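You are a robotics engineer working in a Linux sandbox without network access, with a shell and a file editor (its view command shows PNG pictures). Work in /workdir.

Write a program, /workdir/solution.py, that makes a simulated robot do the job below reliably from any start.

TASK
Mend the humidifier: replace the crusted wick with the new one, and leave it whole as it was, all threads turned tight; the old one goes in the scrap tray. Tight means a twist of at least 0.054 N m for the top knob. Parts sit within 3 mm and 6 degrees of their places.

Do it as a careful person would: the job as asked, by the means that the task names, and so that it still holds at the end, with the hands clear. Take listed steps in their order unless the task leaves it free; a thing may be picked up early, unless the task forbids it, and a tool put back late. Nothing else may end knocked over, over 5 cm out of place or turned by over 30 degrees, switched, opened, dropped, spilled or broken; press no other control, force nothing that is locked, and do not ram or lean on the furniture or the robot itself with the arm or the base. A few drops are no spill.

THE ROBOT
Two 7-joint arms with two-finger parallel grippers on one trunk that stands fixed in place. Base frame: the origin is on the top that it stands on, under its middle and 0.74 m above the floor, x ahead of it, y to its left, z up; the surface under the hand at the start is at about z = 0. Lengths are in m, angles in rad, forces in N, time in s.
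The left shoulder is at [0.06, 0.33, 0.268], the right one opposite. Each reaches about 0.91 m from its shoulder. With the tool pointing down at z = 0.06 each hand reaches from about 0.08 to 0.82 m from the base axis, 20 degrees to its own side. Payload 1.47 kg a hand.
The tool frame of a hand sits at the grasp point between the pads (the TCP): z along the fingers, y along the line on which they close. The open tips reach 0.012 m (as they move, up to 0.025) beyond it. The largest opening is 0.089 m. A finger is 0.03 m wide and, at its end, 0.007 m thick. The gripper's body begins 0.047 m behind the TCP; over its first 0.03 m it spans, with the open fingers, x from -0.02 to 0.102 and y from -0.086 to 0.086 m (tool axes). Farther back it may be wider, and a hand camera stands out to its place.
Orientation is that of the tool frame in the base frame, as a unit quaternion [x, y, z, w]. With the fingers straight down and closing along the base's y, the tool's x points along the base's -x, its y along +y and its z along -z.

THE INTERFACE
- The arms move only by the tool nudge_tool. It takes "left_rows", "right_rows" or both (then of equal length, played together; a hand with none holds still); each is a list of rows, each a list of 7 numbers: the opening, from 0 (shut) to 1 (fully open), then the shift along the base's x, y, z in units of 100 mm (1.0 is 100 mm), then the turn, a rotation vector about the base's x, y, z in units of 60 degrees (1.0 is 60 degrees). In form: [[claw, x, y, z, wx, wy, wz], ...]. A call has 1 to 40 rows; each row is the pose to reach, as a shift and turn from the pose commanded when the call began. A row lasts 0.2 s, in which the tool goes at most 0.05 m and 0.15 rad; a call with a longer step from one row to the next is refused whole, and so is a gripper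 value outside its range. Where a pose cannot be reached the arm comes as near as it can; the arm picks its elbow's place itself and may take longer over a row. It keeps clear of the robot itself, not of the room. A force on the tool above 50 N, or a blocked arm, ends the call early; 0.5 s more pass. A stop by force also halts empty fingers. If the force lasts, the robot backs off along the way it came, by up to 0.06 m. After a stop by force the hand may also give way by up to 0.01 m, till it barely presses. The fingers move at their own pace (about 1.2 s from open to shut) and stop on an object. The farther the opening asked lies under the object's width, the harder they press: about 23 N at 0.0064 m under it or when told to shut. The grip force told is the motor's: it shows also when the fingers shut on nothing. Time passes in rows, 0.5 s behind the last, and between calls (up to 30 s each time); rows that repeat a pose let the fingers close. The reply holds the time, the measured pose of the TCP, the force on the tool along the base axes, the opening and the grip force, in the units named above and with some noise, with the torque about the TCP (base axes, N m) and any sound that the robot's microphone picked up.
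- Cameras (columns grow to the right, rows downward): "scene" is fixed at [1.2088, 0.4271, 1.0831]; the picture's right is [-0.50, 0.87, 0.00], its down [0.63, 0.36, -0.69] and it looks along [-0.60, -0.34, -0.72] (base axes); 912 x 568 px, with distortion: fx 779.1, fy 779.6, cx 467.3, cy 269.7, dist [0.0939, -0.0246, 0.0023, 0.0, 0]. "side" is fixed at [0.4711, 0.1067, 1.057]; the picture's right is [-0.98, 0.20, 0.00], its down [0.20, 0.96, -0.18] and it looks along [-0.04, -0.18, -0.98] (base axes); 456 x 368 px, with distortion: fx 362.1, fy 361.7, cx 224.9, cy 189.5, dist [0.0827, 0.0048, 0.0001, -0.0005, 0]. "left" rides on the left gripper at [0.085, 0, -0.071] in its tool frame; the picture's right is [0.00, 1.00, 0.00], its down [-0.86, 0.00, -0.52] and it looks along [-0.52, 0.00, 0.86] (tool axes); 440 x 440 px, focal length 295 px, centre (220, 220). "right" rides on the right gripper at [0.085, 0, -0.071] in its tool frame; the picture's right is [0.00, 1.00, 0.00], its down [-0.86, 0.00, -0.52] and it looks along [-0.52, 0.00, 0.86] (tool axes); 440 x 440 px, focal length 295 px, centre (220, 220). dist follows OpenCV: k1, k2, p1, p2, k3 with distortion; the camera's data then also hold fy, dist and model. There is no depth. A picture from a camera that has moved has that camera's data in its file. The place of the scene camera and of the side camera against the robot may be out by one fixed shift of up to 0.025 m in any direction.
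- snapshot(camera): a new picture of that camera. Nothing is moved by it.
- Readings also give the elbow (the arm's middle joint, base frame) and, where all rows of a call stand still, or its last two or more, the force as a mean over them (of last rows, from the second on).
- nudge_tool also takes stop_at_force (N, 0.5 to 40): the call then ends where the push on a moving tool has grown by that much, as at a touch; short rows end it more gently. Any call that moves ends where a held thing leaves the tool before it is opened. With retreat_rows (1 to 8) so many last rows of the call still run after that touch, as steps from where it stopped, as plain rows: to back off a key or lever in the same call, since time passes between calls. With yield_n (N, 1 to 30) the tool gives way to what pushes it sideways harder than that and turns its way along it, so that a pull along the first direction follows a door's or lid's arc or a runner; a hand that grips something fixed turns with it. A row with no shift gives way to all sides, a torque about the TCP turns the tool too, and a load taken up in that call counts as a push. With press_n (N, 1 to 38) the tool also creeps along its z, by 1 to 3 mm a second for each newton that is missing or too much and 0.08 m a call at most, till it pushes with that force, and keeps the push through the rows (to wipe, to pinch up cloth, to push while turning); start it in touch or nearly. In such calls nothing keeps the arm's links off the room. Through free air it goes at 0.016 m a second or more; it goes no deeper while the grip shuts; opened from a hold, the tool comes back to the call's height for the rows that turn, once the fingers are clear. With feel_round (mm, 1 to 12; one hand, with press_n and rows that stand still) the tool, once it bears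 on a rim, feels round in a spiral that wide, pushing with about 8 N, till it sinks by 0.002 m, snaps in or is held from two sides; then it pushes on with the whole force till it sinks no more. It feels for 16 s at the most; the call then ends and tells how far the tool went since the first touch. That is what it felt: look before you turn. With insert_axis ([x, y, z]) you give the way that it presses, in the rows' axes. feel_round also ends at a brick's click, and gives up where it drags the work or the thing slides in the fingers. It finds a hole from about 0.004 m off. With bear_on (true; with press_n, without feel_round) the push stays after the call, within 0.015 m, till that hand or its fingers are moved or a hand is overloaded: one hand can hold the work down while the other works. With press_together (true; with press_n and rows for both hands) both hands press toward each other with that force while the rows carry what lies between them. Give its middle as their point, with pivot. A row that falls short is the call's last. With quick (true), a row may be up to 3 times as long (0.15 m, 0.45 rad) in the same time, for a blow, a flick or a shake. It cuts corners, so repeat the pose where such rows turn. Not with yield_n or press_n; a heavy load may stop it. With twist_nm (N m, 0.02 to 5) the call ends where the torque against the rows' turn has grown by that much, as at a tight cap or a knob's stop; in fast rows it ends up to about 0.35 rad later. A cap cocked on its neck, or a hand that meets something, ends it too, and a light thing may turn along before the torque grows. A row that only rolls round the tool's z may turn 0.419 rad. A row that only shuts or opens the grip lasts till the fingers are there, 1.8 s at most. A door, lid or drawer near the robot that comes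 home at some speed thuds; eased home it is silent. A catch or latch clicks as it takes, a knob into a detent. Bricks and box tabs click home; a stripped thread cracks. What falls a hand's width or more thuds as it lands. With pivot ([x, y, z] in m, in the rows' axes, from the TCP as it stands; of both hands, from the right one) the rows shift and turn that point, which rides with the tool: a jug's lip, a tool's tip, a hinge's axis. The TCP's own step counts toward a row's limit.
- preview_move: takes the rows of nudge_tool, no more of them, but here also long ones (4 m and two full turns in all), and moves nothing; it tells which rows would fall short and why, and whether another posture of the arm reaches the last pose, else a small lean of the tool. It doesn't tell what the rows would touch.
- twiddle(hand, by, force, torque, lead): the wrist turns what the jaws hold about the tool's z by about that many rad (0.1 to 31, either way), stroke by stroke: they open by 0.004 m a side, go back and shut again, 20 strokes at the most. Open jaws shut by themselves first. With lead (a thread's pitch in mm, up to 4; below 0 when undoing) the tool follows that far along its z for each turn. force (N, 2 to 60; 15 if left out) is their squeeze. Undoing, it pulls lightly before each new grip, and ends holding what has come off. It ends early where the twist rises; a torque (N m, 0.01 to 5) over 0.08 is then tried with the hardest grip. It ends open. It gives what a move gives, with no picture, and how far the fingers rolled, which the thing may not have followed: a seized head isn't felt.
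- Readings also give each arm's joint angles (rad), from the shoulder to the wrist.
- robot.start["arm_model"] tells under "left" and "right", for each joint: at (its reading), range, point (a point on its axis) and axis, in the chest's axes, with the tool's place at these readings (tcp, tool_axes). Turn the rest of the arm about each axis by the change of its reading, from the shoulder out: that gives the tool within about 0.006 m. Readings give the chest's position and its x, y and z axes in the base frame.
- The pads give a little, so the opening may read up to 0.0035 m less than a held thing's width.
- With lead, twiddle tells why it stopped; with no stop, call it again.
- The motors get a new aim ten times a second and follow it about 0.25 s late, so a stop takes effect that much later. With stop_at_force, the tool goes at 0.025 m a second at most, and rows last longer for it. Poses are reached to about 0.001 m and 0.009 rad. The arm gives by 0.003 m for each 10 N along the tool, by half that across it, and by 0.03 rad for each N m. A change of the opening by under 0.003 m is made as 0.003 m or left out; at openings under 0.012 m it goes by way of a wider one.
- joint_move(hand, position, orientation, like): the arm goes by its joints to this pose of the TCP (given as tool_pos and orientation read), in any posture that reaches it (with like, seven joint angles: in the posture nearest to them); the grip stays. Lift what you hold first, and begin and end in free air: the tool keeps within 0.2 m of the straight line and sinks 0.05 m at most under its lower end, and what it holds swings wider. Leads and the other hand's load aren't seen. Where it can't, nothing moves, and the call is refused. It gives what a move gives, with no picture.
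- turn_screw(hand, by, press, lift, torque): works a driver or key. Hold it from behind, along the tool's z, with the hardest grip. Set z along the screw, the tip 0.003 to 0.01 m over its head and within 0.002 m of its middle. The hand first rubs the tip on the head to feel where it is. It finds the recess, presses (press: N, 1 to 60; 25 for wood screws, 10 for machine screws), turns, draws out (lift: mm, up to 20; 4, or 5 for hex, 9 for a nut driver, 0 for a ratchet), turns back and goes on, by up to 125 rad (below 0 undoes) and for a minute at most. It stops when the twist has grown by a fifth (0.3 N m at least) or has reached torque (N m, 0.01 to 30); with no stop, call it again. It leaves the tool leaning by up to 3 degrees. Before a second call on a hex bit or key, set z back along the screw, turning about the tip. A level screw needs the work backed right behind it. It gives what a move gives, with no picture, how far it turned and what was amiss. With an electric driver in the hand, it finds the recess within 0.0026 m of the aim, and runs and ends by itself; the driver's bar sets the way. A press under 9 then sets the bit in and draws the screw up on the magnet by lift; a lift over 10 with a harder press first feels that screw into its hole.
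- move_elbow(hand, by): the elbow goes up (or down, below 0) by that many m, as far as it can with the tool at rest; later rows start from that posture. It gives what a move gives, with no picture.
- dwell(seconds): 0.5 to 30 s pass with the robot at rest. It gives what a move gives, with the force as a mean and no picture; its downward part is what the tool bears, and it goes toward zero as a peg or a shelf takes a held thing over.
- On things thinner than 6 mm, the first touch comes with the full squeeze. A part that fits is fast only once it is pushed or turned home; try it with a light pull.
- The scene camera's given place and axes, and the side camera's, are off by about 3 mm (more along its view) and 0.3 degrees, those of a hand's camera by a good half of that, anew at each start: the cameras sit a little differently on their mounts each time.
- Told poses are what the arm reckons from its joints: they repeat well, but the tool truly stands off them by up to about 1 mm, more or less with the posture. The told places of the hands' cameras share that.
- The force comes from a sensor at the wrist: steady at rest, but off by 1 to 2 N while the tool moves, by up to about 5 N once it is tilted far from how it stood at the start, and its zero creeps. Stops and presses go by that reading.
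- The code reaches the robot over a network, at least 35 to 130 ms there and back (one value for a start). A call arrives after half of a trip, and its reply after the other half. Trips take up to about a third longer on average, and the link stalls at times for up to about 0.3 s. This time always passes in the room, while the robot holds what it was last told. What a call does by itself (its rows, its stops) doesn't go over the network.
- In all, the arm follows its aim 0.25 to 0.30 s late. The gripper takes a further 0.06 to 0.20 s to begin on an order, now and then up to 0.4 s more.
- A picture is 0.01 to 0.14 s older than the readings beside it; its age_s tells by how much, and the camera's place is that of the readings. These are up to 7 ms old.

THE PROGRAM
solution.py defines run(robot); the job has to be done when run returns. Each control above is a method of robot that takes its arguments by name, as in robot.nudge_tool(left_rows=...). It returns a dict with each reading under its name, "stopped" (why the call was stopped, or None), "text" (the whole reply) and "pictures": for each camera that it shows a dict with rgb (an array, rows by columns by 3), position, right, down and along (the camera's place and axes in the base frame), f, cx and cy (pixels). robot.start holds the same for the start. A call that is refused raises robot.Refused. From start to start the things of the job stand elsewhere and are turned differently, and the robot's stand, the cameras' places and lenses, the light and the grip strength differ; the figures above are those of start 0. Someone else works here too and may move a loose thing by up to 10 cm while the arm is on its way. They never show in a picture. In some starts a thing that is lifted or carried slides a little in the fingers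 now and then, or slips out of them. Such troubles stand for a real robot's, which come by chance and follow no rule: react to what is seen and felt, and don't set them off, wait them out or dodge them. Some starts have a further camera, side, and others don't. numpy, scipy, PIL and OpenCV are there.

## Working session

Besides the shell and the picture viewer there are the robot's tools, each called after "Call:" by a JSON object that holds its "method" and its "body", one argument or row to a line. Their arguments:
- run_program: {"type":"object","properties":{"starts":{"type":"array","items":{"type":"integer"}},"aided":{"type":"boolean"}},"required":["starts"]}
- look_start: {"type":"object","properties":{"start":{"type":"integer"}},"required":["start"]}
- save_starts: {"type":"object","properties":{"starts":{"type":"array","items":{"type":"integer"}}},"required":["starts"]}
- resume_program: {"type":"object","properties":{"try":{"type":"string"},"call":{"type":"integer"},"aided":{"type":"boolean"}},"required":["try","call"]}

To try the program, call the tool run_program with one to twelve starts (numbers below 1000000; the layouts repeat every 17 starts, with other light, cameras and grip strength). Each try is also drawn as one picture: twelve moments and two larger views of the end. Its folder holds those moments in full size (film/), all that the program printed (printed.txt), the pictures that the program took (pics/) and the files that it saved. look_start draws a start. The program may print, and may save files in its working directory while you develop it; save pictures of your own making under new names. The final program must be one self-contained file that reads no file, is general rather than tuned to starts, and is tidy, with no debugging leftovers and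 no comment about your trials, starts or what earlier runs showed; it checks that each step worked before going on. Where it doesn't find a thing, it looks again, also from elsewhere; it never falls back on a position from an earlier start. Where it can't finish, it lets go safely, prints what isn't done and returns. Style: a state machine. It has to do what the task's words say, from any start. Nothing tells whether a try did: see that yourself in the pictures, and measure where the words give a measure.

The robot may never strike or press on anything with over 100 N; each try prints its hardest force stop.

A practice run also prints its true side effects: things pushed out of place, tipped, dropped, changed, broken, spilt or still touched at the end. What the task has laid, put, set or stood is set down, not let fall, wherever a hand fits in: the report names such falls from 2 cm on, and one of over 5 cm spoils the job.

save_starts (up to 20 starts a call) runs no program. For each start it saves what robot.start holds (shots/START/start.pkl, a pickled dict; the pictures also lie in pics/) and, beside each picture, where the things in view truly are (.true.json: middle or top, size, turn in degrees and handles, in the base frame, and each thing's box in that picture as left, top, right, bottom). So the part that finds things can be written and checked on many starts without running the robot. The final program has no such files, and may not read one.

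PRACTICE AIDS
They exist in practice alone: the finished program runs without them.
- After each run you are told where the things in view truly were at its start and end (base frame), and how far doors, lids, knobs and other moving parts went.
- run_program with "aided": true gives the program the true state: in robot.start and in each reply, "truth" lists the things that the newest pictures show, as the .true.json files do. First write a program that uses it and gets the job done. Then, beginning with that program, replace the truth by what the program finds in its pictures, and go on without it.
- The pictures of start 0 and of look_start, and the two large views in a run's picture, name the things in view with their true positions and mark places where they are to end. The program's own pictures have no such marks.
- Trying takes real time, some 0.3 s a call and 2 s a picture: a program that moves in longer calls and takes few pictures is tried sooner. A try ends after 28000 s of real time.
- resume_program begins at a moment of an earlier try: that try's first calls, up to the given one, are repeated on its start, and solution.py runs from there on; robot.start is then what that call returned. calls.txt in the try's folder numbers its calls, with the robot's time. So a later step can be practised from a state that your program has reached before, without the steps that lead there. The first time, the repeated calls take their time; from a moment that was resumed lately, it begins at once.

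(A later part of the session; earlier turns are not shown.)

```bash
cd /workdir && cat src/vision.py src/parts.py
```

```text
"""Replaces the crusted wick of a humidifier.

One arm, the one away from the leaflet, unscrews the knob, lifts the parts off the rod one by one and parks
them, sets the old wick in the scrap tray, threads the new wick and the parts back on, and tightens the knob.
Things are found by fitting their outlines to the hand camera's pictures, before every grasp and insertion.
"""
from collections import Counter
from contextlib import suppress
from dataclasses import dataclass, replace
from functools import lru_cache
from itertools import chain

import cv2
import numpy as np
from scipy.ndimage import maximum_filter
from scipy.spatial.transform import Rotation

UP = np.array([0.0, 0.0, 1.0])
ZERO = np.zeros(3)
EYE = np.eye(3)


class Stuck(Exception):
    """The job can't go on."""


class Setback(Exception):
    """A step didn't work, and is to be planned again from where things are now."""


class Misheld(Setback):
    """The held part has to be set down and taken anew."""


class Lost(Setback):
    """The part that is astray has to be looked for."""


# ---------------------------------------------------------------- geometry

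def turn(vector):
    return Rotation.from_rotvec(vector).as_matrix()


def rotvec(matrix):
    return Rotation.from_matrix(matrix).as_rotvec()


def unit(v):
    return v / (np.linalg.norm(v, axis=-1, keepdims=True) + 1e-12)


def wrap(angle, period=2 * np.pi):
    return (angle + period / 2) % period - period / 2


def heading(angle):
    return np.stack([np.cos(angle), np.sin(angle), np.zeros_like(angle)], -1)


def apart(a, b):
    """The level distance between points."""
    return np.linalg.norm(a[..., :2] - b[..., :2], axis=-1)


def lattice(xs, ys, z=0.0):
    x, y = np.meshgrid(xs, ys, indexing="ij")
    return np.stack([x, y, np.full_like(x, z)], -1)


class Pose:
    """A place and its axes; for a part, the middle of its foot with z along its hole."""

    def __init__(self, position, axes=EYE):
        self.position, self.axes = np.array(position, float), axes

    def to_world(self, points):
        return points @ self.axes.T + self.position

    def to_local(self, points):
        return (points - self.position) @ self.axes

    def shifted(self, shift):
        return Pose(self.position + shift, self.axes)

    def at_height(self, z):
        return Pose([*self.position[:2], z], self.axes)

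    def turned(self, vector, about):
        rotation = turn(vector)
        return Pose(about + rotation @ (self.position - about), rotation @ self.axes)

    def then(self, other):
        return Pose(self.to_world(other.position), self.axes @ other.axes)

    def inverse(self):
        return Pose(-self.position @ self.axes, self.axes.T)

    @property
    def lean(self):
        return np.arccos(np.clip(self.axes[2, 2], -1, 1))

    @property
    def leaning_toward(self):
        return np.arctan2(self.axes[1, 2], self.axes[0, 2])


# ---------------------------------------------------------------- pictures

class View:
    """A picture, the pose of its camera (x right, y down, z along) and the pixels that are to be ignored."""

    def __init__(self, picture, camera=None, hidden=None, mat_tone=None):
        if camera is None:
            axes = np.column_stack([picture["right"], picture["down"], picture["along"]])
            camera = Pose(picture["position"], Rotation.from_matrix(axes).as_matrix())
        self.camera, self.mat_tone = camera, mat_tone
        self.smooth = cv2.GaussianBlur(picture["rgb"].astype(np.float32), (0, 0), 0.7)
        self.height, self.width = self.smooth.shape[:2]
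        self.hidden = np.zeros((self.height, self.width), bool) if hidden is None else hidden
        self.focal = np.array([picture["f"], picture.get("fy", picture["f"])], float)
        self.centre = np.array([picture["cx"], picture["cy"]], float) - 0.5
        self.dist = np.array(picture.get("dist", np.zeros(5)), float)
        level = cv2.GaussianBlur(np.sqrt(self.smooth + 10), (0, 0), 0.8)
        dx, dy = cv2.Sobel(level, -1, 1, 0, ksize=1), cv2.Sobel(level, -1, 0, 1, ksize=1)
        self.slopes = np.dstack([(dx * dx).sum(2), (dx * dy).sum(2), (dy * dy).sum(2)])

    def project(self, points):
        local = self.camera.to_local(points)
        xy = local[..., :2] / np.maximum(local[..., 2:], 1e-5)
        if self.dist.any():
            k1, k2, p1, p2, k3 = self.dist
            x, y = xy[..., 0], xy[..., 1]
            r2 = np.minimum(x * x + y * y, 1.5)
            gain = 1 + r2 * (k1 + r2 * (k2 + r2 * k3))
            xy = np.stack([x * gain + 2 * p1 * x * y + p2 * (r2 + 2 * x * x),
                           y * gain + 2 * p2 * x * y + p1 * (r2 + 2 * y * y)], -1)
        return np.clip(xy * self.focal + self.centre, -9000, 9000)

    def shows(self, pixels):
        col, row = np.rint(pixels[..., 0]).astype(int), np.rint(pixels[..., 1]).astype(int)
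        inside = (col >= 3) & (col < self.width - 3) & (row >= 3) & (row < self.height - 3)
        return inside & ~self.hidden[np.clip(row, 0, self.height - 1), np.clip(col, 0, self.width - 1)]

    def hide(self, points):
        """Ignores the pixels that the hull of these points covers."""
        mask = np.zeros(self.hidden.shape, np.uint8)
        cv2.fillConvexPoly(mask, cv2.convexHull(np.rint(self.project(points)).astype(np.int32)), 1)
        self.hidden = self.hidden | (cv2.dilate(mask, np.ones((7, 7), np.uint8)) > 0)

    @staticmethod
    def sample(image, pixels):
        flat = pixels.reshape(-1, 2).astype(np.float32)
        count = len(flat)
        flat = np.pad(flat, ((0, 1024 - count % 1024), (0, 0))).reshape(-1, 1024, 2)
        values = cv2.remap(image, flat, None, cv2.INTER_LINEAR, borderMode=cv2.BORDER_REPLICATE)
        return values.reshape((-1,) + image.shape[2:])[:count].reshape(pixels.shape[:-1] + image.shape[2:])

    def tones(self, pixels):
        """Redness, blueness and brightness as logarithms, so that light and colour cast only add to them."""
        red, green, blue = np.moveaxis(np.log(self.sample(self.smooth, pixels) + 6), -1, 0)
        return np.stack([red - green, blue - green, (red + green + blue) / 3], -1)

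    def likeness(self, points, colour):
        """How like the colour (0 to 1) the picture is at each point, and whether the point shows."""
        pixels = self.project(points)
        middle, spread = colour
        off = (self.tones(pixels) - self.mat_tone - middle) / spread
        shown = self.shows(pixels)
        return np.exp(-0.5 * (off ** 2).sum(-1)) * shown, shown

    def normals(self, points, tangents):
        pixels = self.project(points)
        along = unit(self.project(points + 1e-4 * tangents) - pixels)
        return pixels, np.column_stack([-along[:, 1], along[:, 0]])

    def edge_match(self, pixels, normals):
        """How well each set of pixels (last axes: point, xy) lies on edges with these normals."""
        (nx, ny), slopes = normals.T, self.sample(self.slopes, pixels)
        across = slopes[..., 0] * nx * nx + 2 * slopes[..., 1] * nx * ny + slopes[..., 2] * ny * ny
        along = slopes[..., 0] + slopes[..., 2] - across
        strength = np.sqrt(np.maximum(across - 6 * along, 0)) * self.shows(pixels)
        return (strength / (strength + 0.6)).mean(-1)

    def best_shift(self, pixels, normals, reach):
        """The shift (px) that lays an outline best on the edges, and how well it does."""
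        steps = np.arange(-reach, reach + 0.1, 1.5)
        shifts = lattice(steps, steps)[..., :2].reshape(-1, 2)
        every = len(pixels) // 200 + 1
        score = self.edge_match(pixels[::every] + shifts[:, None], normals[::every])
        score *= 1 - 0.1 * (shifts ** 2).sum(1) / reach ** 2
        return shifts[score.argmax()], score.max()

    def edges_near(self, pixels, normals, reach):
        """The offset (px) along each normal to the likeliest colour edge, and that edge's strength."""
        steps = np.arange(-reach - 1.5, reach + 1.51, 0.5)
        across = np.column_stack([normals[:, 1], -normals[:, 0]])
        line = pixels[:, None] + steps[None, :, None] * normals[:, None]
        colour = sum(self.sample(self.smooth, line + k * across[:, None]) for k in (-1, 0, 1)) / 3
        level = np.sqrt(colour + 10)
        slope = np.linalg.norm(level[:, 2:] - level[:, :-2], axis=2)
        plain = np.linalg.norm(colour[:, 2:] - colour[:, :-2], axis=2)
        peak = (plain[:, 1:-1] >= plain[:, :-2]) & (plain[:, 1:-1] > plain[:, 2:])
        where = steps[2:-2]
        merit = np.sqrt(slope[:, 1:-1]) * peak * np.exp(-0.5 * (where / (0.8 * reach)) ** 2)
        best, rows = merit.argmax(1), np.arange(len(pixels))
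        before, at, after = plain[rows, best], plain[rows, best + 1], plain[rows, best + 2]
        fine = 0.25 * (before - after) / np.minimum(before - 2 * at + after, -1e-6)
        return where[best] + np.clip(fine, -0.25, 0.25), slope[rows, best + 1] * peak[rows, best]


class Shape:
    """A solid of revolution about z, from closed anticlockwise (radius, height) profiles in mm.

    Blockers hide edges and show none of their own; wires are further edges, as points and tangents in m.
    """

    CELL = 0.00025

    def __init__(self, profiles, blockers=(), wires=None):
        self.profiles = [np.array(p, float) / 1000 for p in profiles]
        self.blockers = [np.array(p, float) / 1000 for p in blockers]
        self.wires = wires
        self.corners = np.vstack(self.profiles + self.blockers)
        self.radius, self.height = self.corners.max(0)
        self.waist = UP * self.corners[self.corners[:, 0] == self.radius, 1].mean()
        self.solid = self.raster(self.profiles)
        self.cover = self.raster(self.profiles + self.blockers)

    def raster(self, profiles):
        grid = np.zeros((int(self.height / self.CELL) + 3, int(self.radius / self.CELL) + 3), np.uint8)
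        for profile in profiles:
            cv2.fillPoly(grid, [np.rint(profile / self.CELL).astype(np.int32)], 1)
        return cv2.erode(grid, np.ones((3, 3), np.uint8)) > 0

    def in_sight(self, points, eye, grid):
        rays = unit(eye - points)
        far = np.hypot(2 * self.radius, self.height)
        steps = np.concatenate([np.arange(0.0003, 0.012, 0.0006), np.arange(0.012, far, 0.0015)])
        march = points[:, None] + steps[None, :, None] * rays[:, None]
        col = np.rint(np.hypot(march[..., 0], march[..., 1]) / self.CELL).astype(int)
        row = np.rint(march[..., 2] / self.CELL).astype(int)
        inside = (row >= 0) & (row < grid.shape[0]) & (col < grid.shape[1])
        return ~(inside & grid[np.clip(row, 0, grid.shape[0] - 1), np.minimum(col, grid.shape[1] - 1)]).any(1)

    def outline(self, eye, spacing):
        """Points and tangents of the rims and silhouettes that show from `eye`, in the shape's own frame."""
        off_axis, bearing = np.hypot(eye[0], eye[1]) + 1e-9, np.arctan2(eye[1], eye[0])
        points, tangents = [], []
        for profile in self.profiles:
            sides = np.roll(profile, -1, 0) - profile
            outward = unit(np.column_stack([sides[:, 1], -sides[:, 0]]))
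            for i, (r, z) in enumerate(profile):
                if r > 0:
                    phi = np.linspace(0, 2 * np.pi, max(12, int(2 * np.pi * r / spacing)), endpoint=False)
                    lit = [n[0] * (off_axis * np.cos(phi) - r) + n[1] * (eye[2] - z) > 0
                           for n in (outward[i - 1], outward[i])]
                    sharp = outward[i - 1] @ outward[i] < 0.8
                    phi = phi[(lit[0] != lit[1]) | (lit[0] & sharp)] + bearing
                    points.append(r * heading(phi) + z * UP)
                    tangents.append(heading(phi + np.pi / 2))
                n = outward[i]
                cosine = (r * n[0] - n[1] * (eye[2] - z)) / (n[0] * off_axis) if n[0] > 0.05 else 2
                if abs(cosine) < 1:
                    count = int(np.linalg.norm(sides[i]) / spacing)
                    rz = profile[i] + np.outer((np.arange(count) + 0.5) / max(count, 1), sides[i])
                    for phi in bearing + np.arccos(cosine) * np.array([-1, 1]):
                        points.append(np.outer(rz[:, 0], heading(phi)) + np.outer(rz[:, 1], UP))
                        tangents.append(np.tile(unit(sides[i, 0] * heading(phi) + sides[i, 1] * UP), (count, 1)))
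        points, tangents = np.vstack(points), np.vstack(tangents)
        seen = self.in_sight(points, eye, self.cover)
        points, tangents = points[seen], tangents[seen]
        if self.wires is not None:
            every = max(1, int(spacing / 0.001))
            wire, along = self.wires[0][::every], self.wires[1][::every]
            seen = self.in_sight(wire, eye, self.solid)
            points, tangents = np.vstack([points, wire[seen]]), np.vstack([tangents, along[seen]])
        return points, tangents

    def outline_in(self, view, pose):
        """The edges that the view shows, some 3 pixels apart, in the shape's own frame."""
        eye = pose.to_local(view.camera.position)
        points, tangents = self.outline(eye, 3 * np.linalg.norm(eye - UP * self.height / 2) / view.focal[0])
        shown = view.shows(view.project(pose.to_world(points)))
        return points[shown], tangents[shown]

    def filling(self, count):
        """Points spread through the solid."""
        rows, cols = np.nonzero(self.solid)
        weights = np.cumsum(cols + 1.0)
        pick = np.searchsorted(weights, (np.arange(count) + 0.5) / count * weights[-1])
        return self.CELL * (cols[pick, None] * heading(2.4 * np.arange(count)) + rows[pick, None] * UP)

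    def hull(self):
        ring = heading(np.linspace(0, 2 * np.pi, 24, endpoint=False))
        return (self.corners[:, :1, None] * ring + self.corners[:, 1:, None] * UP).reshape(-1, 3)


def fit(scene, spread, slack=9):
    """Finds the values for which `scene(values)`, a list of (view, shape, pose), lies on the pictures' edges.

    The values start at zero, are expected within `spread`, and the outlines within `slack` pixels.
    Returns the values and the share of the outlines that found an edge.
    """
    values, spread = np.zeros(len(spread)), np.array(spread)
    for reach in (4, 3, 2):
        marks = []
        for view, shape, pose in scene(values):
            points, tangents = shape.outline_in(view, pose)
            if len(points) < 12:
                return values, 0.0
            pixels, normals = view.normals(pose.to_world(points), tangents @ pose.axes.T)
            if slack:
                pixels = pixels + view.best_shift(pixels, normals, slack)[0]
            offset, strength = view.edges_near(pixels, normals, reach)
            marks.append((points, pixels + normals * offset[:, None], normals, strength))

        def misses(trial):
            return np.concatenate([((view.project(pose.to_world(points)) - edges) * normals).sum(1)
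                                   for (view, _, pose), (points, edges, normals, _) in zip(scene(trial), marks)])

        strength = np.concatenate([mark[3] for mark in marks])
< truncated lines 323-389 >
... 0, 0), (0.04, 0.035, 0.5))
WOOD = colour((0.29, -0.17, 0.3), (0.045, 0.06, 0.4))
RED = colour((0.95, -0.05, 0), (0.25, 0.12, 0.6))
TEAL = colour((-0.45, 0.11, -0.2), (0.19, 0.06, 0.6))
WHITE = colour((0.135, 0.035, 0.5), (0.045, 0.045, 0.45))
GREY = colour((0.1, 0.1, 0.1), (0.04, 0.035, 0.45))
BLACK = colour((0.14, 0.07, -0.6), (0.055, 0.055, 0.5))
YELLOW = colour((0.29, -0.75, -0.1), (0.09, 0.25, 0.6))
BLUE = colour((-0.12, 0.48, -0.25), (0.14, 0.17, 0.6))
BROWN = colour((0.29, -0.26, -0.7), (0.09, 0.13, 0.55))


@dataclass(frozen=True, eq=False)
class Part:
    name: str
    shape: Shape
    colour: tuple
    seat: float = 0.0       # its foot over the bowl's foot, when mounted
    width: float = 0.0      # where the fingers take it
    grip: float = 0.0       # the fingers' lowest corner over its foot
    tilts: tuple = ()       # the hand's leans (degrees) at which it clears the rod
    entry: float = 0.0      # where the rod enters it, over its foot


def tube(hole, radius, height):
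    return [(hole, 0), (radius, 0), (radius, height), (hole, height)]


def flanged(hole, radius, thickness, hub, height):
    return [(hole, 0), (radius, 0), (radius, thickness), (hub, thickness), (hub, height), (hole, height)]


def fan_blades():
    """The straight edges of the seven pitched blades, as points 1 mm apart and their tangents."""
    points, tangents = [], []
    pitched = turn([0.386, 0, 0])
    for start, end in (((17.5, -5.2), (34, -9.5)), ((17.5, 5.2), (34, 9.5)), ((38.5, -6), (38.5, 6))):
        line = np.linspace([*start, 0], [*end, 0], int(np.linalg.norm(np.subtract(end, start)))) @ pitched.T
        for k in range(7):
            spun = (line + 5.6 * UP) @ turn(UP * k * 2 * np.pi / 7).T / 1000
            points.append(spun)
            tangents.append(np.tile(unit(spun[-1] - spun[0]), (len(spun), 1)))
    return np.vstack(points), np.vstack(tangents)


ROD_TOP = 0.169
ROD = [(0, 30), (3.9, 30), (3.9, 168), (3, 169), (0, 169)]
BOWL = Part("bowl", Shape([[(0, 0), (60.7, 0), (62, 3), (62, 35.6), (57.8, 35.6), (57, 7.6), (0, 7.6)]]), TEAL)
OLD_WICK = Part("old wick", Shape([tube(9.8, 27, 59.5)]), BROWN, 0.008, 0.052, 0.038, (40,))
NEW_WICK = Part("new wick", OLD_WICK.shape, WHITE, 0.008, 0.052, 0.038, (40,))
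RETAINER = Part("retainer", Shape([flanged(4.3, 29.1, 2.1, 10.7, 14.4)]), BLUE, 0.068, 0.0213, 0.0045, (40,))
FAN = Part("fan", Shape([tube(4.2, 15.8, 23.3)], [tube(15, 39, 11)], fan_blades()), BLACK, 0.083, 0.0312, 0.012, (40,))
SPACER = Part("spacer", Shape([tube(4.4, 10, 15.1)]), YELLOW, 0.107, 0.02, 0.0035, (0, 12, 25))
HOUSING = Part("housing", Shape([[(0, 5.7), (62, 5.7), (61.9, 28), (60.2, 46), (57.5, 64), (54.4, 80), (50, 94.7),
                                  (41.8, 96.7), (41.8, 94.7), (0, 94.7)],
                                 [(4.3, 92), (14, 92), (14, 109.4), (4.3, 109.4)]], [tube(54, 57, 5.7)]),
               WHITE, 0.030, 0.028, 0.099, (0, 12, 25), entry=0.094)
DEFLECTOR = Part("deflector", Shape([flanged(4, 40, 2.1, 11.8, 16)]), GREY, 0.140, 0.024, 0.005, (0, 12, 25))
KNOB = Part("knob", Shape([[(0, 0), (13.8, 0), (13.8, 12.4), (11, 16.5), (0, 16.5)]]),
            TEAL, 0.158, 0.0277, 0.0035, (0,))
REVERSIBLE = (OLD_WICK, NEW_WICK, SPACER)
MOUNTED = (RETAINER, FAN, SPACER, HOUSING, DEFLECTOR, KNOB)

BOARD_TOP = 0.009
TRAY_FLOOR, TRAY_RIM = 0.013, 0.031
TRAY_HALF = np.array([0.065, 0.055, 0.0])


def seated(part, lower=0.0):
    """The part's profiles and blockers (mm) at its seat, over a foot that lies `lower` (m) above the bowl's."""
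    lift = [0, part.seat - lower]
    return [[(p + lift) * 1000 for p in group] for group in (part.shape.profiles, part.shape.blockers)]


@lru_cache(maxsize=None)
def humidifier(stack):
    """The bowl and rod with these parts on; the loose-fitting inner parts only hide edges."""
    profiles, blockers = [ROD], []
    for part in (BOWL, *stack):
        solid, rest = seated(part)
        (profiles if part in (BOWL, HOUSING, DEFLECTOR, KNOB) else blockers).extend(solid)
        blockers.extend(rest)
    return Part("humidifier", Shape(profiles, blockers), WHITE if HOUSING in stack else TEAL)


def upturned(part, pose):
    return pose.turned(np.pi * pose.axes[:, 0], pose.to_world(UP * part.shape.height / 2))


@lru_cache(maxsize=None)
def colour_points(part):
    """Points that have the part's colour, and points just around it, in its own frame."""
    radius, height = part.shape.radius, part.shape.height
    inner = part.shape.filling(40)
    if part.name == "humidifier":
        inner = inner[(inner[:, 2] > 0.036) == (part.colour is WHITE)]
        height = inner[:, 2].max()
    ring = (radius + 0.008) * heading(np.linspace(0, 2 * np.pi, 12, endpoint=False))
    return inner, np.vstack([ring, ring + UP * height])


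ADRIFT = (0.005, 0.005, 0.005), (0.12, 0.12, 0.12)
LEANS = [lean * heading(2 * np.pi * k / count)
         for lean, count in ((0, 1), (0.15, 5), (0.35, 8), (0.6, 11), (0.9, 14), (1.25, 16), (np.pi / 2, 18))
         for k in range(count)]


@dataclass
class Sighting:
    pose: Pose
    edges: float
    tint: float

    @property
    def score(self):
        return self.edges * min(1.0, self.tint / 0.3)

    @property
    def sure(self):
        return self.edges > 0.8 or (self.edges > 0.5 and self.tint > 0.15)


def best_spin(views, shape, guess, slack):
    """The guess, turned about its own axis so that the fan's blades lie best on the pictures."""
    spun = [guess.then(Pose(ZERO, turn(UP * k * 0.09))) for k in range(-5, 5)]
    return guess if shape.wires is None else max(spun, key=lambda pose: rough_match(views, shape, pose, slack))


def sight(views, part, guess, shift=(0.006, 0.006, 0.0007), tilt=(0.003, 0.003, 0), axes=EYE, slack=9):
    """Fits the part near the guess; by default it stands upright on a surface of known height."""
    tilt = *tilt[:2], tilt[2] if part.shape.wires is None else 0.1
    pose, edges = fit_pose(views, part.shape, best_spin(views, part.shape, guess, slack), shift, tilt, axes, slack)
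    like, shown = np.hstack([view.likeness(pose.to_world(colour_points(part)[0]), part.colour) for view in views])
    return Sighting(pose, edges, like.sum() / shown.sum() if shown.any() else edges)


def showing(views, part, pose):
    """The views that show most of the part at this pose."""
    points = pose.to_world(part.shape.hull())
    return [view for view in views if view.shows(view.project(points)).mean() > 0.7]


def sight_held(view, part, guess, tool):
    """Fits a part between the fingers, where it may have slid along the pads and turned about their line."""
    free = (0.003, 0.0007, 0.003), (0.025, 0.09, 0.01), tool.axes
    seen = sight([view], part, guess, *free)
    if seen.edges > 0.85:
        return seen
    slid = [guess.turned(pitch * tool.axes[:, 1], tool.to_world(0.01 * UP)).shifted(slide * tool.axes[:, 2])
            for pitch in (-0.12, 0, 0.12) for slide in (0, 0.007)]
    other = max((sight([view], part, pose, *free, slack=20) for pose in slid), key=lambda other: other.edges)
    other = sight([view], part, other.pose, *free)
    return other if other.edges > seen.edges + 0.1 else seen


def search(view, part, guess, span, allowed):
    """The best sighting of the part, standing as in the guess within `span` (m) of it; None if there is none."""
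    steps = np.arange(-span, span, max(0.005, part.shape.radius / 5))
    places = lattice(steps, steps) + guess.position
    inner, outer = (points @ guess.axes.T for points in colour_points(part))
    found = []
    for place in peaks(colour_score(view, part.colour, inner, outer, places) * allowed(places), places):
        near = slide_onto_edges(view, part.shape, Pose(place, guess.axes), 0.8 * part.shape.radius + 0.006)
        found.append(sight([view], part, near, (0.008, 0.008, 0.003), slack=6))
    found = [seen for seen in found if seen.edges > 0.65 and seen.tint > 0.15
             and allowed(seen.pose.position) and showing([view], part, seen.pose)]
    return max(found, key=lambda seen: seen.score, default=None)


def search_all(views, *where):
    """Searches several views, and believes the sighting that most of them agree on."""
    found = [seen for seen in (search(view, *where) for view in views) if seen]
    return max(found, default=None, key=lambda seen: seen.score + sum(
        other.score for other in found if apart(other.pose.position, seen.pose.position) < 0.015))


def search_fallen(views, part, guesses, around, span, bench):
    """The pose of a part that may lean, lie upside down or rest on something; None if two views don't show it."""
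    shape, middle = part.shape, UP * part.shape.height / 2

    def merit(seen):
        hull = seen.pose.to_world(shape.hull())
        afloat = abs((hull - bench.surface(hull))[:, 2].min()) - 0.003
        return seen.score * (1 - np.clip(20 * afloat, 0, 0.15))

    def refined(pose):
        seen = Sighting(pose, 0, 0)
        for slack in (16, 6):
            witnesses = showing(views, part, seen.pose)
            seen = sight(witnesses, part, seen.pose, *ADRIFT, seen.pose.axes, slack) if witnesses[1:] else seen
        return seen

    steps = np.arange(-span, span, max(0.006, shape.radius / 4))
    places = np.stack([lattice(steps, steps) + [*around[:2], z] for z in np.arange(0, 0.18, 0.012)])
    score = np.sum([[colour_score(view, part.colour, *colour_points(part), level) for level in places]
                    for view in views], 0)
    found = [refined(guess) for guess in guesses]
    for place in peaks(score * bench.open_at(places), places, 3):
        witnesses = showing(views, part, Pose(place))[:2]
        if witnesses and max(map(merit, found), default=0) < 0.75:
            poses = [Pose(place).turned(lean, place + middle) for lean in LEANS]
            poses += [] if part in REVERSIBLE else [upturned(part, pose) for pose in poses]
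            poses = [best_spin(witnesses[:1], shape, pose, 12) for pose in poses]
            found += map(refined, sorted(poses, key=lambda pose: -rough_match(witnesses, shape, pose, 16))[:12])
    best = max(found, key=merit, default=None)
    return best.pose if best and merit(best) > 0.4 else None


def search_tray(views, around, span):
    """The scrap tray's pose from its red, within `span` (m) of a point; None if the views don't show it."""
    steps = np.arange(-span, span, 0.004)
    cells = lattice(steps, steps) + [*around[:2], TRAY_RIM - 0.006]
    red, other = np.zeros(cells.shape[:2]), np.zeros(cells.shape[:2])
    for view in views:
        like, shown = view.likeness(cells, RED)
        red, other = red + (like > 0.1), other + (shown & (like <= 0.1))
    votes = np.sign(2 * red - other).astype(np.float32)
    stencil = lattice(*[np.arange(-24, 25) * 0.004] * 2)
    best, pose = 0.45, None
    for yaw in np.radians(np.arange(-90, 90, 10)):
        beyond = (np.abs(stencil @ turn(UP * yaw)) - TRAY_HALF)[..., :2].max(-1)
        kernel = ((beyond < 0) * 1.0 - 0.5 * ((beyond >= 0) & (beyond < 0.012))) / np.sum(beyond < 0)
        score = cv2.filter2D(votes, -1, kernel, borderType=cv2.BORDER_CONSTANT)
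        i, j = np.unravel_index(score.argmax(), score.shape)
        if score[i, j] > best:
            best, pose = score[i, j], Pose([*cells[i, j, :2], TRAY_FLOOR], turn(UP * yaw))
    return pose


# ---------------------------------------------------------------- the bench

def mat_tone(view):
    """The mat's tone in this camera: the commonest greenish one in front of the robot."""
    pixels = view.project(lattice(np.arange(0.25, 0.75, 0.005), np.arange(-0.18, 0.18, 0.005), BOARD_TOP))
    tones = view.tones(pixels[view.shows(pixels)])
    tries = lattice(np.arange(-0.24, 0.07, 0.01), np.arange(-0.26, 0.07, 0.01))[..., :2].reshape(-1, 2)
    near = np.linalg.norm(tones[::3, None, :2] - tries, axis=2) < 0.025
    return np.median(tones[::3][near[:, near.sum(0).argmax()]], 0)


class Bench:
    """The board, the bare table beside it and the leaflet that stands on its other side."""

    CELL = 0.005
    RIM = 0.008
    LEAFLET_TOP = 0.27
    LEAFLET_SLOPE = 2.0

    def __init__(self, views):
        self.cells = lattice(np.arange(0, 1, self.CELL), np.arange(-0.5, 0.5, self.CELL))
        mat, _ = self.marked(views, self.cells + UP * BOARD_TOP, MAT)
        count, labels, stats, _ = cv2.connectedComponentsWithStats(mat.astype(np.uint8))
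        if count < 2:
            raise Stuck("the board is not to be seen")
        corners = self.cells[labels == 1 + stats[1:, cv2.CC_STAT_AREA].argmax()][:, :2]
        middle, sides, angle = cv2.minAreaRect(corners.astype(np.float32))
        yaw = wrap(np.radians(angle) + (np.pi / 2 if sides[1] > sides[0] else 0), np.pi)
        self.board = Pose([*middle, BOARD_TOP], turn(UP * yaw))
        self.half = np.array([max(sides), min(sides)]) / 2 + self.RIM
        wood, _ = self.marked(views, self.cells, WOOD)
        table = (wood | (self.beyond_board(self.cells) < 0.03)).astype(np.uint8)
        self.to_edge = cv2.distanceTransform(table, cv2.DIST_L2, 5) * self.CELL
        strips = {side: self.strip(side, views) for side in (1, -1)}
        self.free_side = min(strips, key=lambda side: strips[side][1].mean())
        self.leaflet = self.posts(*strips[-self.free_side])

    @staticmethod
    def marked(views, points, tone):
        """Where any of the views shows the colour at a lattice of points, and where any shows them at all."""
        likes, shown = zip(*(view.likeness(points, tone) for view in views))
        found = cv2.medianBlur((np.max(likes, 0) > 0.12).astype(np.uint8), 5)
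        return found > 0, np.any(shown, 0)

    def strip(self, side, views):
        """A lattice on the table beside a long edge of the board, and where something covers it."""
        along = np.arange(-self.half[0] - 0.1, self.half[0] + 0.2, self.CELL)
        out = side * (self.half[1] + np.arange(0.01, 0.17, self.CELL))
        points = self.board.to_world(lattice(along, out, -BOARD_TOP))
        wood, shown = self.marked(views, points, WOOD)
        return points, shown & ~wood

    def posts(self, points, covered):
        """The leaning leaflet as upright cylinders (x, y, radius, top)."""
        top = np.minimum(self.LEAFLET_SLOPE * self.CELL * np.cumsum(covered, 1), self.LEAFLET_TOP)
        posts = np.dstack([points[..., :2], np.full(top.shape, 0.008), top])[::4, ::4]
        return posts[covered[::4, ::4]]

    def beyond_board(self, points):
        return (np.abs(self.board.to_local(points))[..., :2] - self.half).max(-1)

    def on_board(self, points):
        return self.beyond_board(points) < 0

    def open_at(self, points):
        """Whether a thing could lie there: anywhere but in the leaflet."""
        return self.free_side * self.board.to_local(points)[..., 1] > -self.half[1] - 0.03

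    def surface(self, points):
        """The points, put down on the board or the table."""
        return points * [1, 1, 0] + UP * BOARD_TOP * self.on_board(points)[..., None]
```

```bash
cd /workdir && sed -n 318,379p src/vision.py; sed -n 1,15p src/parts.py; cat src/hand.py
```

```text
        def misses(trial):
            return np.concatenate([((view.project(pose.to_world(points)) - edges) * normals).sum(1)
                                   for (view, _, pose), (points, edges, normals, _) in zip(scene(trial), marks)])

        strength = np.concatenate([mark[3] for mark in marks])
        trust = np.clip(strength, 0, 0.8) * (strength > 0.2)
        miss = misses(values)
        slopes = np.column_stack([(misses(values + 0.01 * step) - miss) / 0.01 for step in np.diag(spread)])
        step = np.zeros(len(values))
        for scale in np.geomspace(40 if slack else reach, reach / 3, 7):
            weight = trust / (1 + ((miss + slopes @ step) / scale) ** 2) ** 2
            step = np.linalg.solve((slopes.T * weight) @ slopes + np.eye(len(values)),
                                   -(slopes.T * weight) @ miss - values / spread)
        values, slack = values + step * spread, 0
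    return values, float(np.mean((np.abs(miss + slopes @ step) < 0.9) & (strength > 0.2)))


def fit_pose(views, shape, guess, shift, tilt=(0, 0, 0), axes=EYE, slack=9):
    """Refines a pose that may be off by `shift` (m) along and `tilt` (rad) about the given axes."""
    middle = guess.to_world(UP * shape.height / 2)

    def pose(values):
        return guess.turned(axes @ values[3:], middle).shifted(axes @ values[:3])

    spread = np.add([*shift, *tilt], 1e-7)
    values, share = fit(lambda values: [(view, shape, pose(values)) for view in views], spread, slack)
    return pose(values), share


def rough_match(views, shape, pose, slack):
    """How well the outline lies on the views' edges when it may shift by `slack` pixels in each."""
    outlines = [(view, *shape.outline_in(view, pose)) for view in views]
    return sum(view.best_shift(*view.normals(pose.to_world(points), tangents @ pose.axes.T), slack)[1]
               for view, points, tangents in outlines if len(points) >= 12) / len(views)


def colour_score(view, colour, inner, outer, places):
    """How far, at each of the places, the `inner` points have the colour and the `outer` ones lack it."""
    like, shown = view.likeness(places[..., None, :] + inner, colour)
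    inside = like.sum(-1) / np.maximum(shown.sum(-1), 0.6 * len(inner))
    like, shown = view.likeness(places[..., None, :] + outer, colour)
    return inside - like.sum(-1) / np.maximum(shown.sum(-1), 1)


def peaks(score, places, count=4):
    """The places of a lattice where the score peaks, best first."""
    top = (score >= maximum_filter(score, 7)) & (score > 0.08)
    return places[top][np.argsort(-score[top])[:count]]


def slide_onto_edges(view, shape, guess, span):
    """The guess, shifted level by up to `span` (m) to where its outline lies best on the picture's edges."""
    points, tangents = shape.outline_in(view, guess)
    if len(points) < 12:
        return guess
    every = len(points) // 120 + 1
    points = guess.to_world(points[::every])
    _, normals = view.normals(points, tangents[::every] @ guess.axes.T)
    steps = np.arange(-span, span, max(2 * np.linalg.norm(guess.position - view.camera.position) / view.focal[0],
                                       span / 22))
    shifts = lattice(steps, steps).reshape(-1, 3)
    return guess.shifted(shifts[view.edge_match(view.project(points + shifts[:, None]), normals).argmax()])


# ---------------------------------------------------------------- the things

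def colour(middle, spread):
    """A colour as View.tones gives it, relative to the board's green mat."""
    return np.array(middle), np.array(spread)


MAT = colour((0, 0, 0), (0.04, 0.035, 0.5))
WOOD = colour((0.29, -0.17, 0.3), (0.045, 0.06, 0.4))
RED = colour((0.95, -0.05, 0), (0.25, 0.12, 0.6))
TEAL = colour((-0.45, 0.11, -0.2), (0.19, 0.06, 0.6))
WHITE = colour((0.135, 0.035, 0.5), (0.045, 0.045, 0.45))
GREY = colour((0.1, 0.1, 0.1), (0.04, 0.035, 0.45))


# ---------------------------------------------------------------- the hand

CAMERA = Pose([0.085, 0.0, -0.0705], np.array([[0.0, -0.856, -0.517], [1.0, 0.0, 0.0], [0.0, -0.517, 0.856]]))
FULL_OPENING = 0.089
ROW_TURN, ROW_ROLL = 0.14, 0.41
EASY_SWING = np.radians(45)


def tool_axes(azimuth, tilt=0.0):
    """Fingers down, leaning by `tilt` toward `azimuth`, with the camera behind them."""
    z = np.sin(tilt) * heading(azimuth) - np.cos(tilt) * UP
    y = heading(azimuth + np.pi / 2)
    return np.column_stack([np.cross(y, z), y, z])


def azimuth_of(tool):
    return np.arctan2(-tool.axes[0, 1], tool.axes[1, 1])


def tilt_of(tool):
    return np.pi - tool.lean


def tip_reach(opening):
    """How far the finger tips reach beyond the TCP: the links swing forward as they shut."""
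    return np.sqrt(0.055 ** 2 - (0.0355 - (FULL_OPENING - opening) / 2) ** 2) - 0.030


def finger_mask(picture, opening):
    """The pixels of a hand camera's picture that the hand itself may cover."""
    mask = np.zeros(picture["rgb"].shape[:2], np.uint8)
    pad, tip = opening / 2, tip_reach(opening)
    links = [[(0.016, pad, tip - 0.003), (0.016, pad + 0.007, tip - 0.003), (0.012, pad + 0.007, tip),
              (0.012, pad, tip), (0.016, pad, tip - 0.045), (0.016, pad + 0.010, tip - 0.045)],
             [(0.016, pad + 0.008, tip - 0.038), (0.016, pad + 0.020, tip - 0.038), (0.010, pad + 0.012, tip - 0.02),
              (0.016, pad + 0.003, tip - 0.05), (0.016, 0.012, -0.06), (0.016, 0.028, -0.06)],
             [(0.008, pad + 0.010, tip - 0.04), (0.008, pad + 0.040, tip - 0.055), (0.008, 0.065, -0.07),
              (0.008, 0.03, -0.07)]]
    for link in links:
        for side in (-1, 1):
            local = CAMERA.to_local(np.array([(sign * x, side * y, z) for x, y, z in link for sign in (-1, 1)]))
            pixels = picture["f"] * local[:, :2] / local[:, 2:] + [picture["cx"], picture["cy"]]
            cv2.fillConvexPoly(mask, cv2.convexHull(np.rint(pixels).astype(np.int32)), 1)
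    mask[-18:] = 1
    return cv2.dilate(mask, cv2.getStructuringElement(cv2.MORPH_ELLIPSE, (13, 13))) > 0


@lru_cache(maxsize=None)
def hand_spheres(opening):
    """The hand as spheres (x, y, z, radius) in the tool frame; the wrist link may stand on any side."""
    pad, tip = opening / 2, tip_reach(opening)
    half = [(x, pad + 0.004, tip - back, 0.007) for x in (-0.008, 0.008) for back in (0.007, 0.02, 0.033)]
    half += [(0, pad + 0.014, tip - 0.045, 0.016), (0, pad / 2 + 0.04, -0.055, 0.024), (0, 0.025, -0.085, 0.038),
             (0.09, 0.01, -0.08, 0.02), (0.065, 0.008, -0.11, 0.022)]
    middle = [(-0.04, 0, -0.1, 0.022), (0, 0, -0.13, 0.052), (0, 0, -0.18, 0.05), (0, 0, -0.23, 0.05)]
    wrist = [(0.076 * np.cos(a), 0.076 * np.sin(a), -0.247, 0.055) for a in np.arange(8) * np.pi / 4]
    return np.array(half + [(x, -y, z, r) for x, y, z, r in half] + middle + wrist)


def placed_spheres(tool, opening):
    spheres = hand_spheres(opening)
    return np.column_stack([tool.to_world(spheres[:, :3]), spheres[:, 3]])


def lowest(spheres):
    return (spheres[:, 2] - spheres[:, 3]).min()


def clearance(spheres, posts):
    """The least gap between spheres (x, y, z, radius) and upright cylinders (x, y, radius, top)."""
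    beside = np.maximum(apart(spheres[:, None], posts) - posts[:, 2], 0)
    above = np.maximum(spheres[:, 2, None] - posts[:, 3], 0)
    return (np.hypot(beside, above) - spheres[:, 3, None]).min(initial=1.0)


class Hand:
    """One arm: its readings, the pose it was last told (`aim`), its camera and its moves."""

    REACH = 0.64

    def __init__(self, robot, side):
        self.robot, self.side = robot, side
        self.sign = 1 if side == "left" else -1
        model = robot.start["arm_model"][side]
        self.shoulder = np.add(robot.start["chest position"], model["point"][1])
        self.roll_sign = np.sign(model["axis"][6][2])
        self.camera, self.mat_tone, self.claw = CAMERA, None, 1.0
        self.note(robot.start)
        self.aim = self.pose

    def note(self, reply):
        self.reply = reply
        self.pose = Pose(self.read("tool_pos"), Rotation.from_quat(self.read("orientation")).as_matrix())
        self.opening = float(self.read("opening"))
        self.force, self.twist = self.read("wrist_force"), self.read("wrist_torque")[2]

    def read(self, name):
        return np.array(self.reply[f"{self.side}_{name}"], float)

    def look(self, picture=None):
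        picture = picture or self.robot.snapshot(camera=self.side)["pictures"][self.side]
        view = View(picture, self.pose.then(self.camera), finger_mask(picture, self.opening), self.mat_tone)
        if self.mat_tone is None:
            self.mat_tone = view.mat_tone = mat_tone(view)
        return view

    def bearing(self, point):
        return np.arctan2(*(point - self.shoulder)[1::-1])

    def swing(self, tool):
        """The hand's azimuth against the arm's bearing; the wrist's range ends near 0 and near a full turn."""
        return self.sign * (azimuth_of(tool) - self.bearing(tool.position)) % (2 * np.pi)

    def azimuth_at(self, point, swing):
        return self.bearing(point) + self.sign * swing

    def upright_at(self, point):
        """The pose at this point with the fingers straight down and the wrist at ease."""
        return Pose(point, tool_axes(self.azimuth_at(point, EASY_SWING)))

    def spare(self, tool):
        """How much reach (m) the arm has left at this pose, outward or inward."""
        x, y, z = tool.to_local(self.shoulder) + 0.247 * UP
        span = np.hypot(np.hypot(x, y) - 0.076, z)
        return min(self.REACH - span, span - 0.16)

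    def line(self, start, end, step):
        """Poses from start to end, one a row, turning the way that keeps the wrist in its range."""
        spin = self.sign * (self.swing(end) - self.swing(start))
        spin += wrap(self.bearing(end.position) - self.bearing(start.position))
        rest, shift = rotvec(turn(-UP * spin) @ end.axes @ start.axes.T), end.position - start.position
        count = int(np.ceil(max(np.linalg.norm(shift) / step, np.linalg.norm(UP * spin + rest) / ROW_TURN, 1)))
        return [Pose(start.position + t * shift, turn(t * spin * UP) @ turn(t * rest) @ start.axes)
                for t in np.arange(1, count + 1) / count]

    def row(self, shift, rotation):
        return [self.claw, *(10 * shift).tolist(), *(rotation / np.radians(60)).tolist()]

    def rows(self, poses):
        return [self.row(p.position - self.aim.position, rotvec(p.axes @ self.aim.axes.T)) for p in poses]

    def nudge(self, rows, end, **options):
        """Plays the rows; returns why they stopped early, or None."""
        self.note(self.robot.nudge_tool(**{f"{self.side}_rows": rows}, **options))
        stopped = self.reply["stopped"]
        if stopped or abs(end.position[2] - self.pose.position[2]) > 0.0012:
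            end = end.at_height(self.pose.position[2])
        astray = (np.linalg.norm(end.position - self.pose.position) > 0.003
                  or np.linalg.norm(rotvec(end.axes @ self.pose.axes.T)) > 0.02)
        self.aim = self.pose if astray or (stopped and "twist_nm" in options) else end
        return stopped

    def move(self, *legs, opening=None, **options):
        """Goes along legs of (pose, metres a row); returns why it stopped early, or None."""
        if opening is not None:
            self.claw = min(opening / FULL_OPENING, 1.0)
        poses = []
        for end, step in legs:
            poses += self.line(poses[-1] if poses else self.aim, end, step)
        while poses:
            turned = [np.linalg.norm(rotvec(p.axes @ self.aim.axes.T)) > 2.8 for p in poses[:40]]
            count = turned.index(True) if any(turned) else len(turned)
            stopped = self.nudge(self.rows(poses[:count]), poses[count - 1], **options)
            if stopped:
                return stopped
            poses = poses[count:]
        return None

    def grip(self, opening):
        self.move((self.aim, 1), opening=opening)

    def roll(self, angle, rise=0.0, per_row=ROW_ROLL, about=None, opening=None, **options):
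        """Turns the upright hand anticlockwise from above, about itself or a point; opens first if asked."""
        rows = []
        if opening is not None:
            self.claw = opening / FULL_OPENING
            rows.append(self.row(ZERO, ZERO))
        about = self.aim.position if about is None else about
        count = int(np.ceil(abs(angle) / per_row)) or 1
        for t in np.arange(1, count + 1) / count:
            end = self.aim.turned(UP * angle * t, about).shifted(UP * rise * t)
            rows.append(self.row(end.position - self.aim.position, UP * angle * t))
        return self.nudge(rows, end, **options)

    def roll_room(self, way, limit=2.4):
        """The roll (rad, anticlockwise from above) that is left to the wrist in this direction."""
        return way * limit - self.roll_sign * self.read("joint angles")[6]

    def reaches(self, *poses):
        """Asks the robot whether it can go through these poses from here."""
        way = self.line(self.aim, poses[0], 1)
        rows = self.rows([way[len(way) // 2], *poses])
        return "every row is in reach" in self.robot.preview_move(**{f"{self.side}_rows": rows})
```

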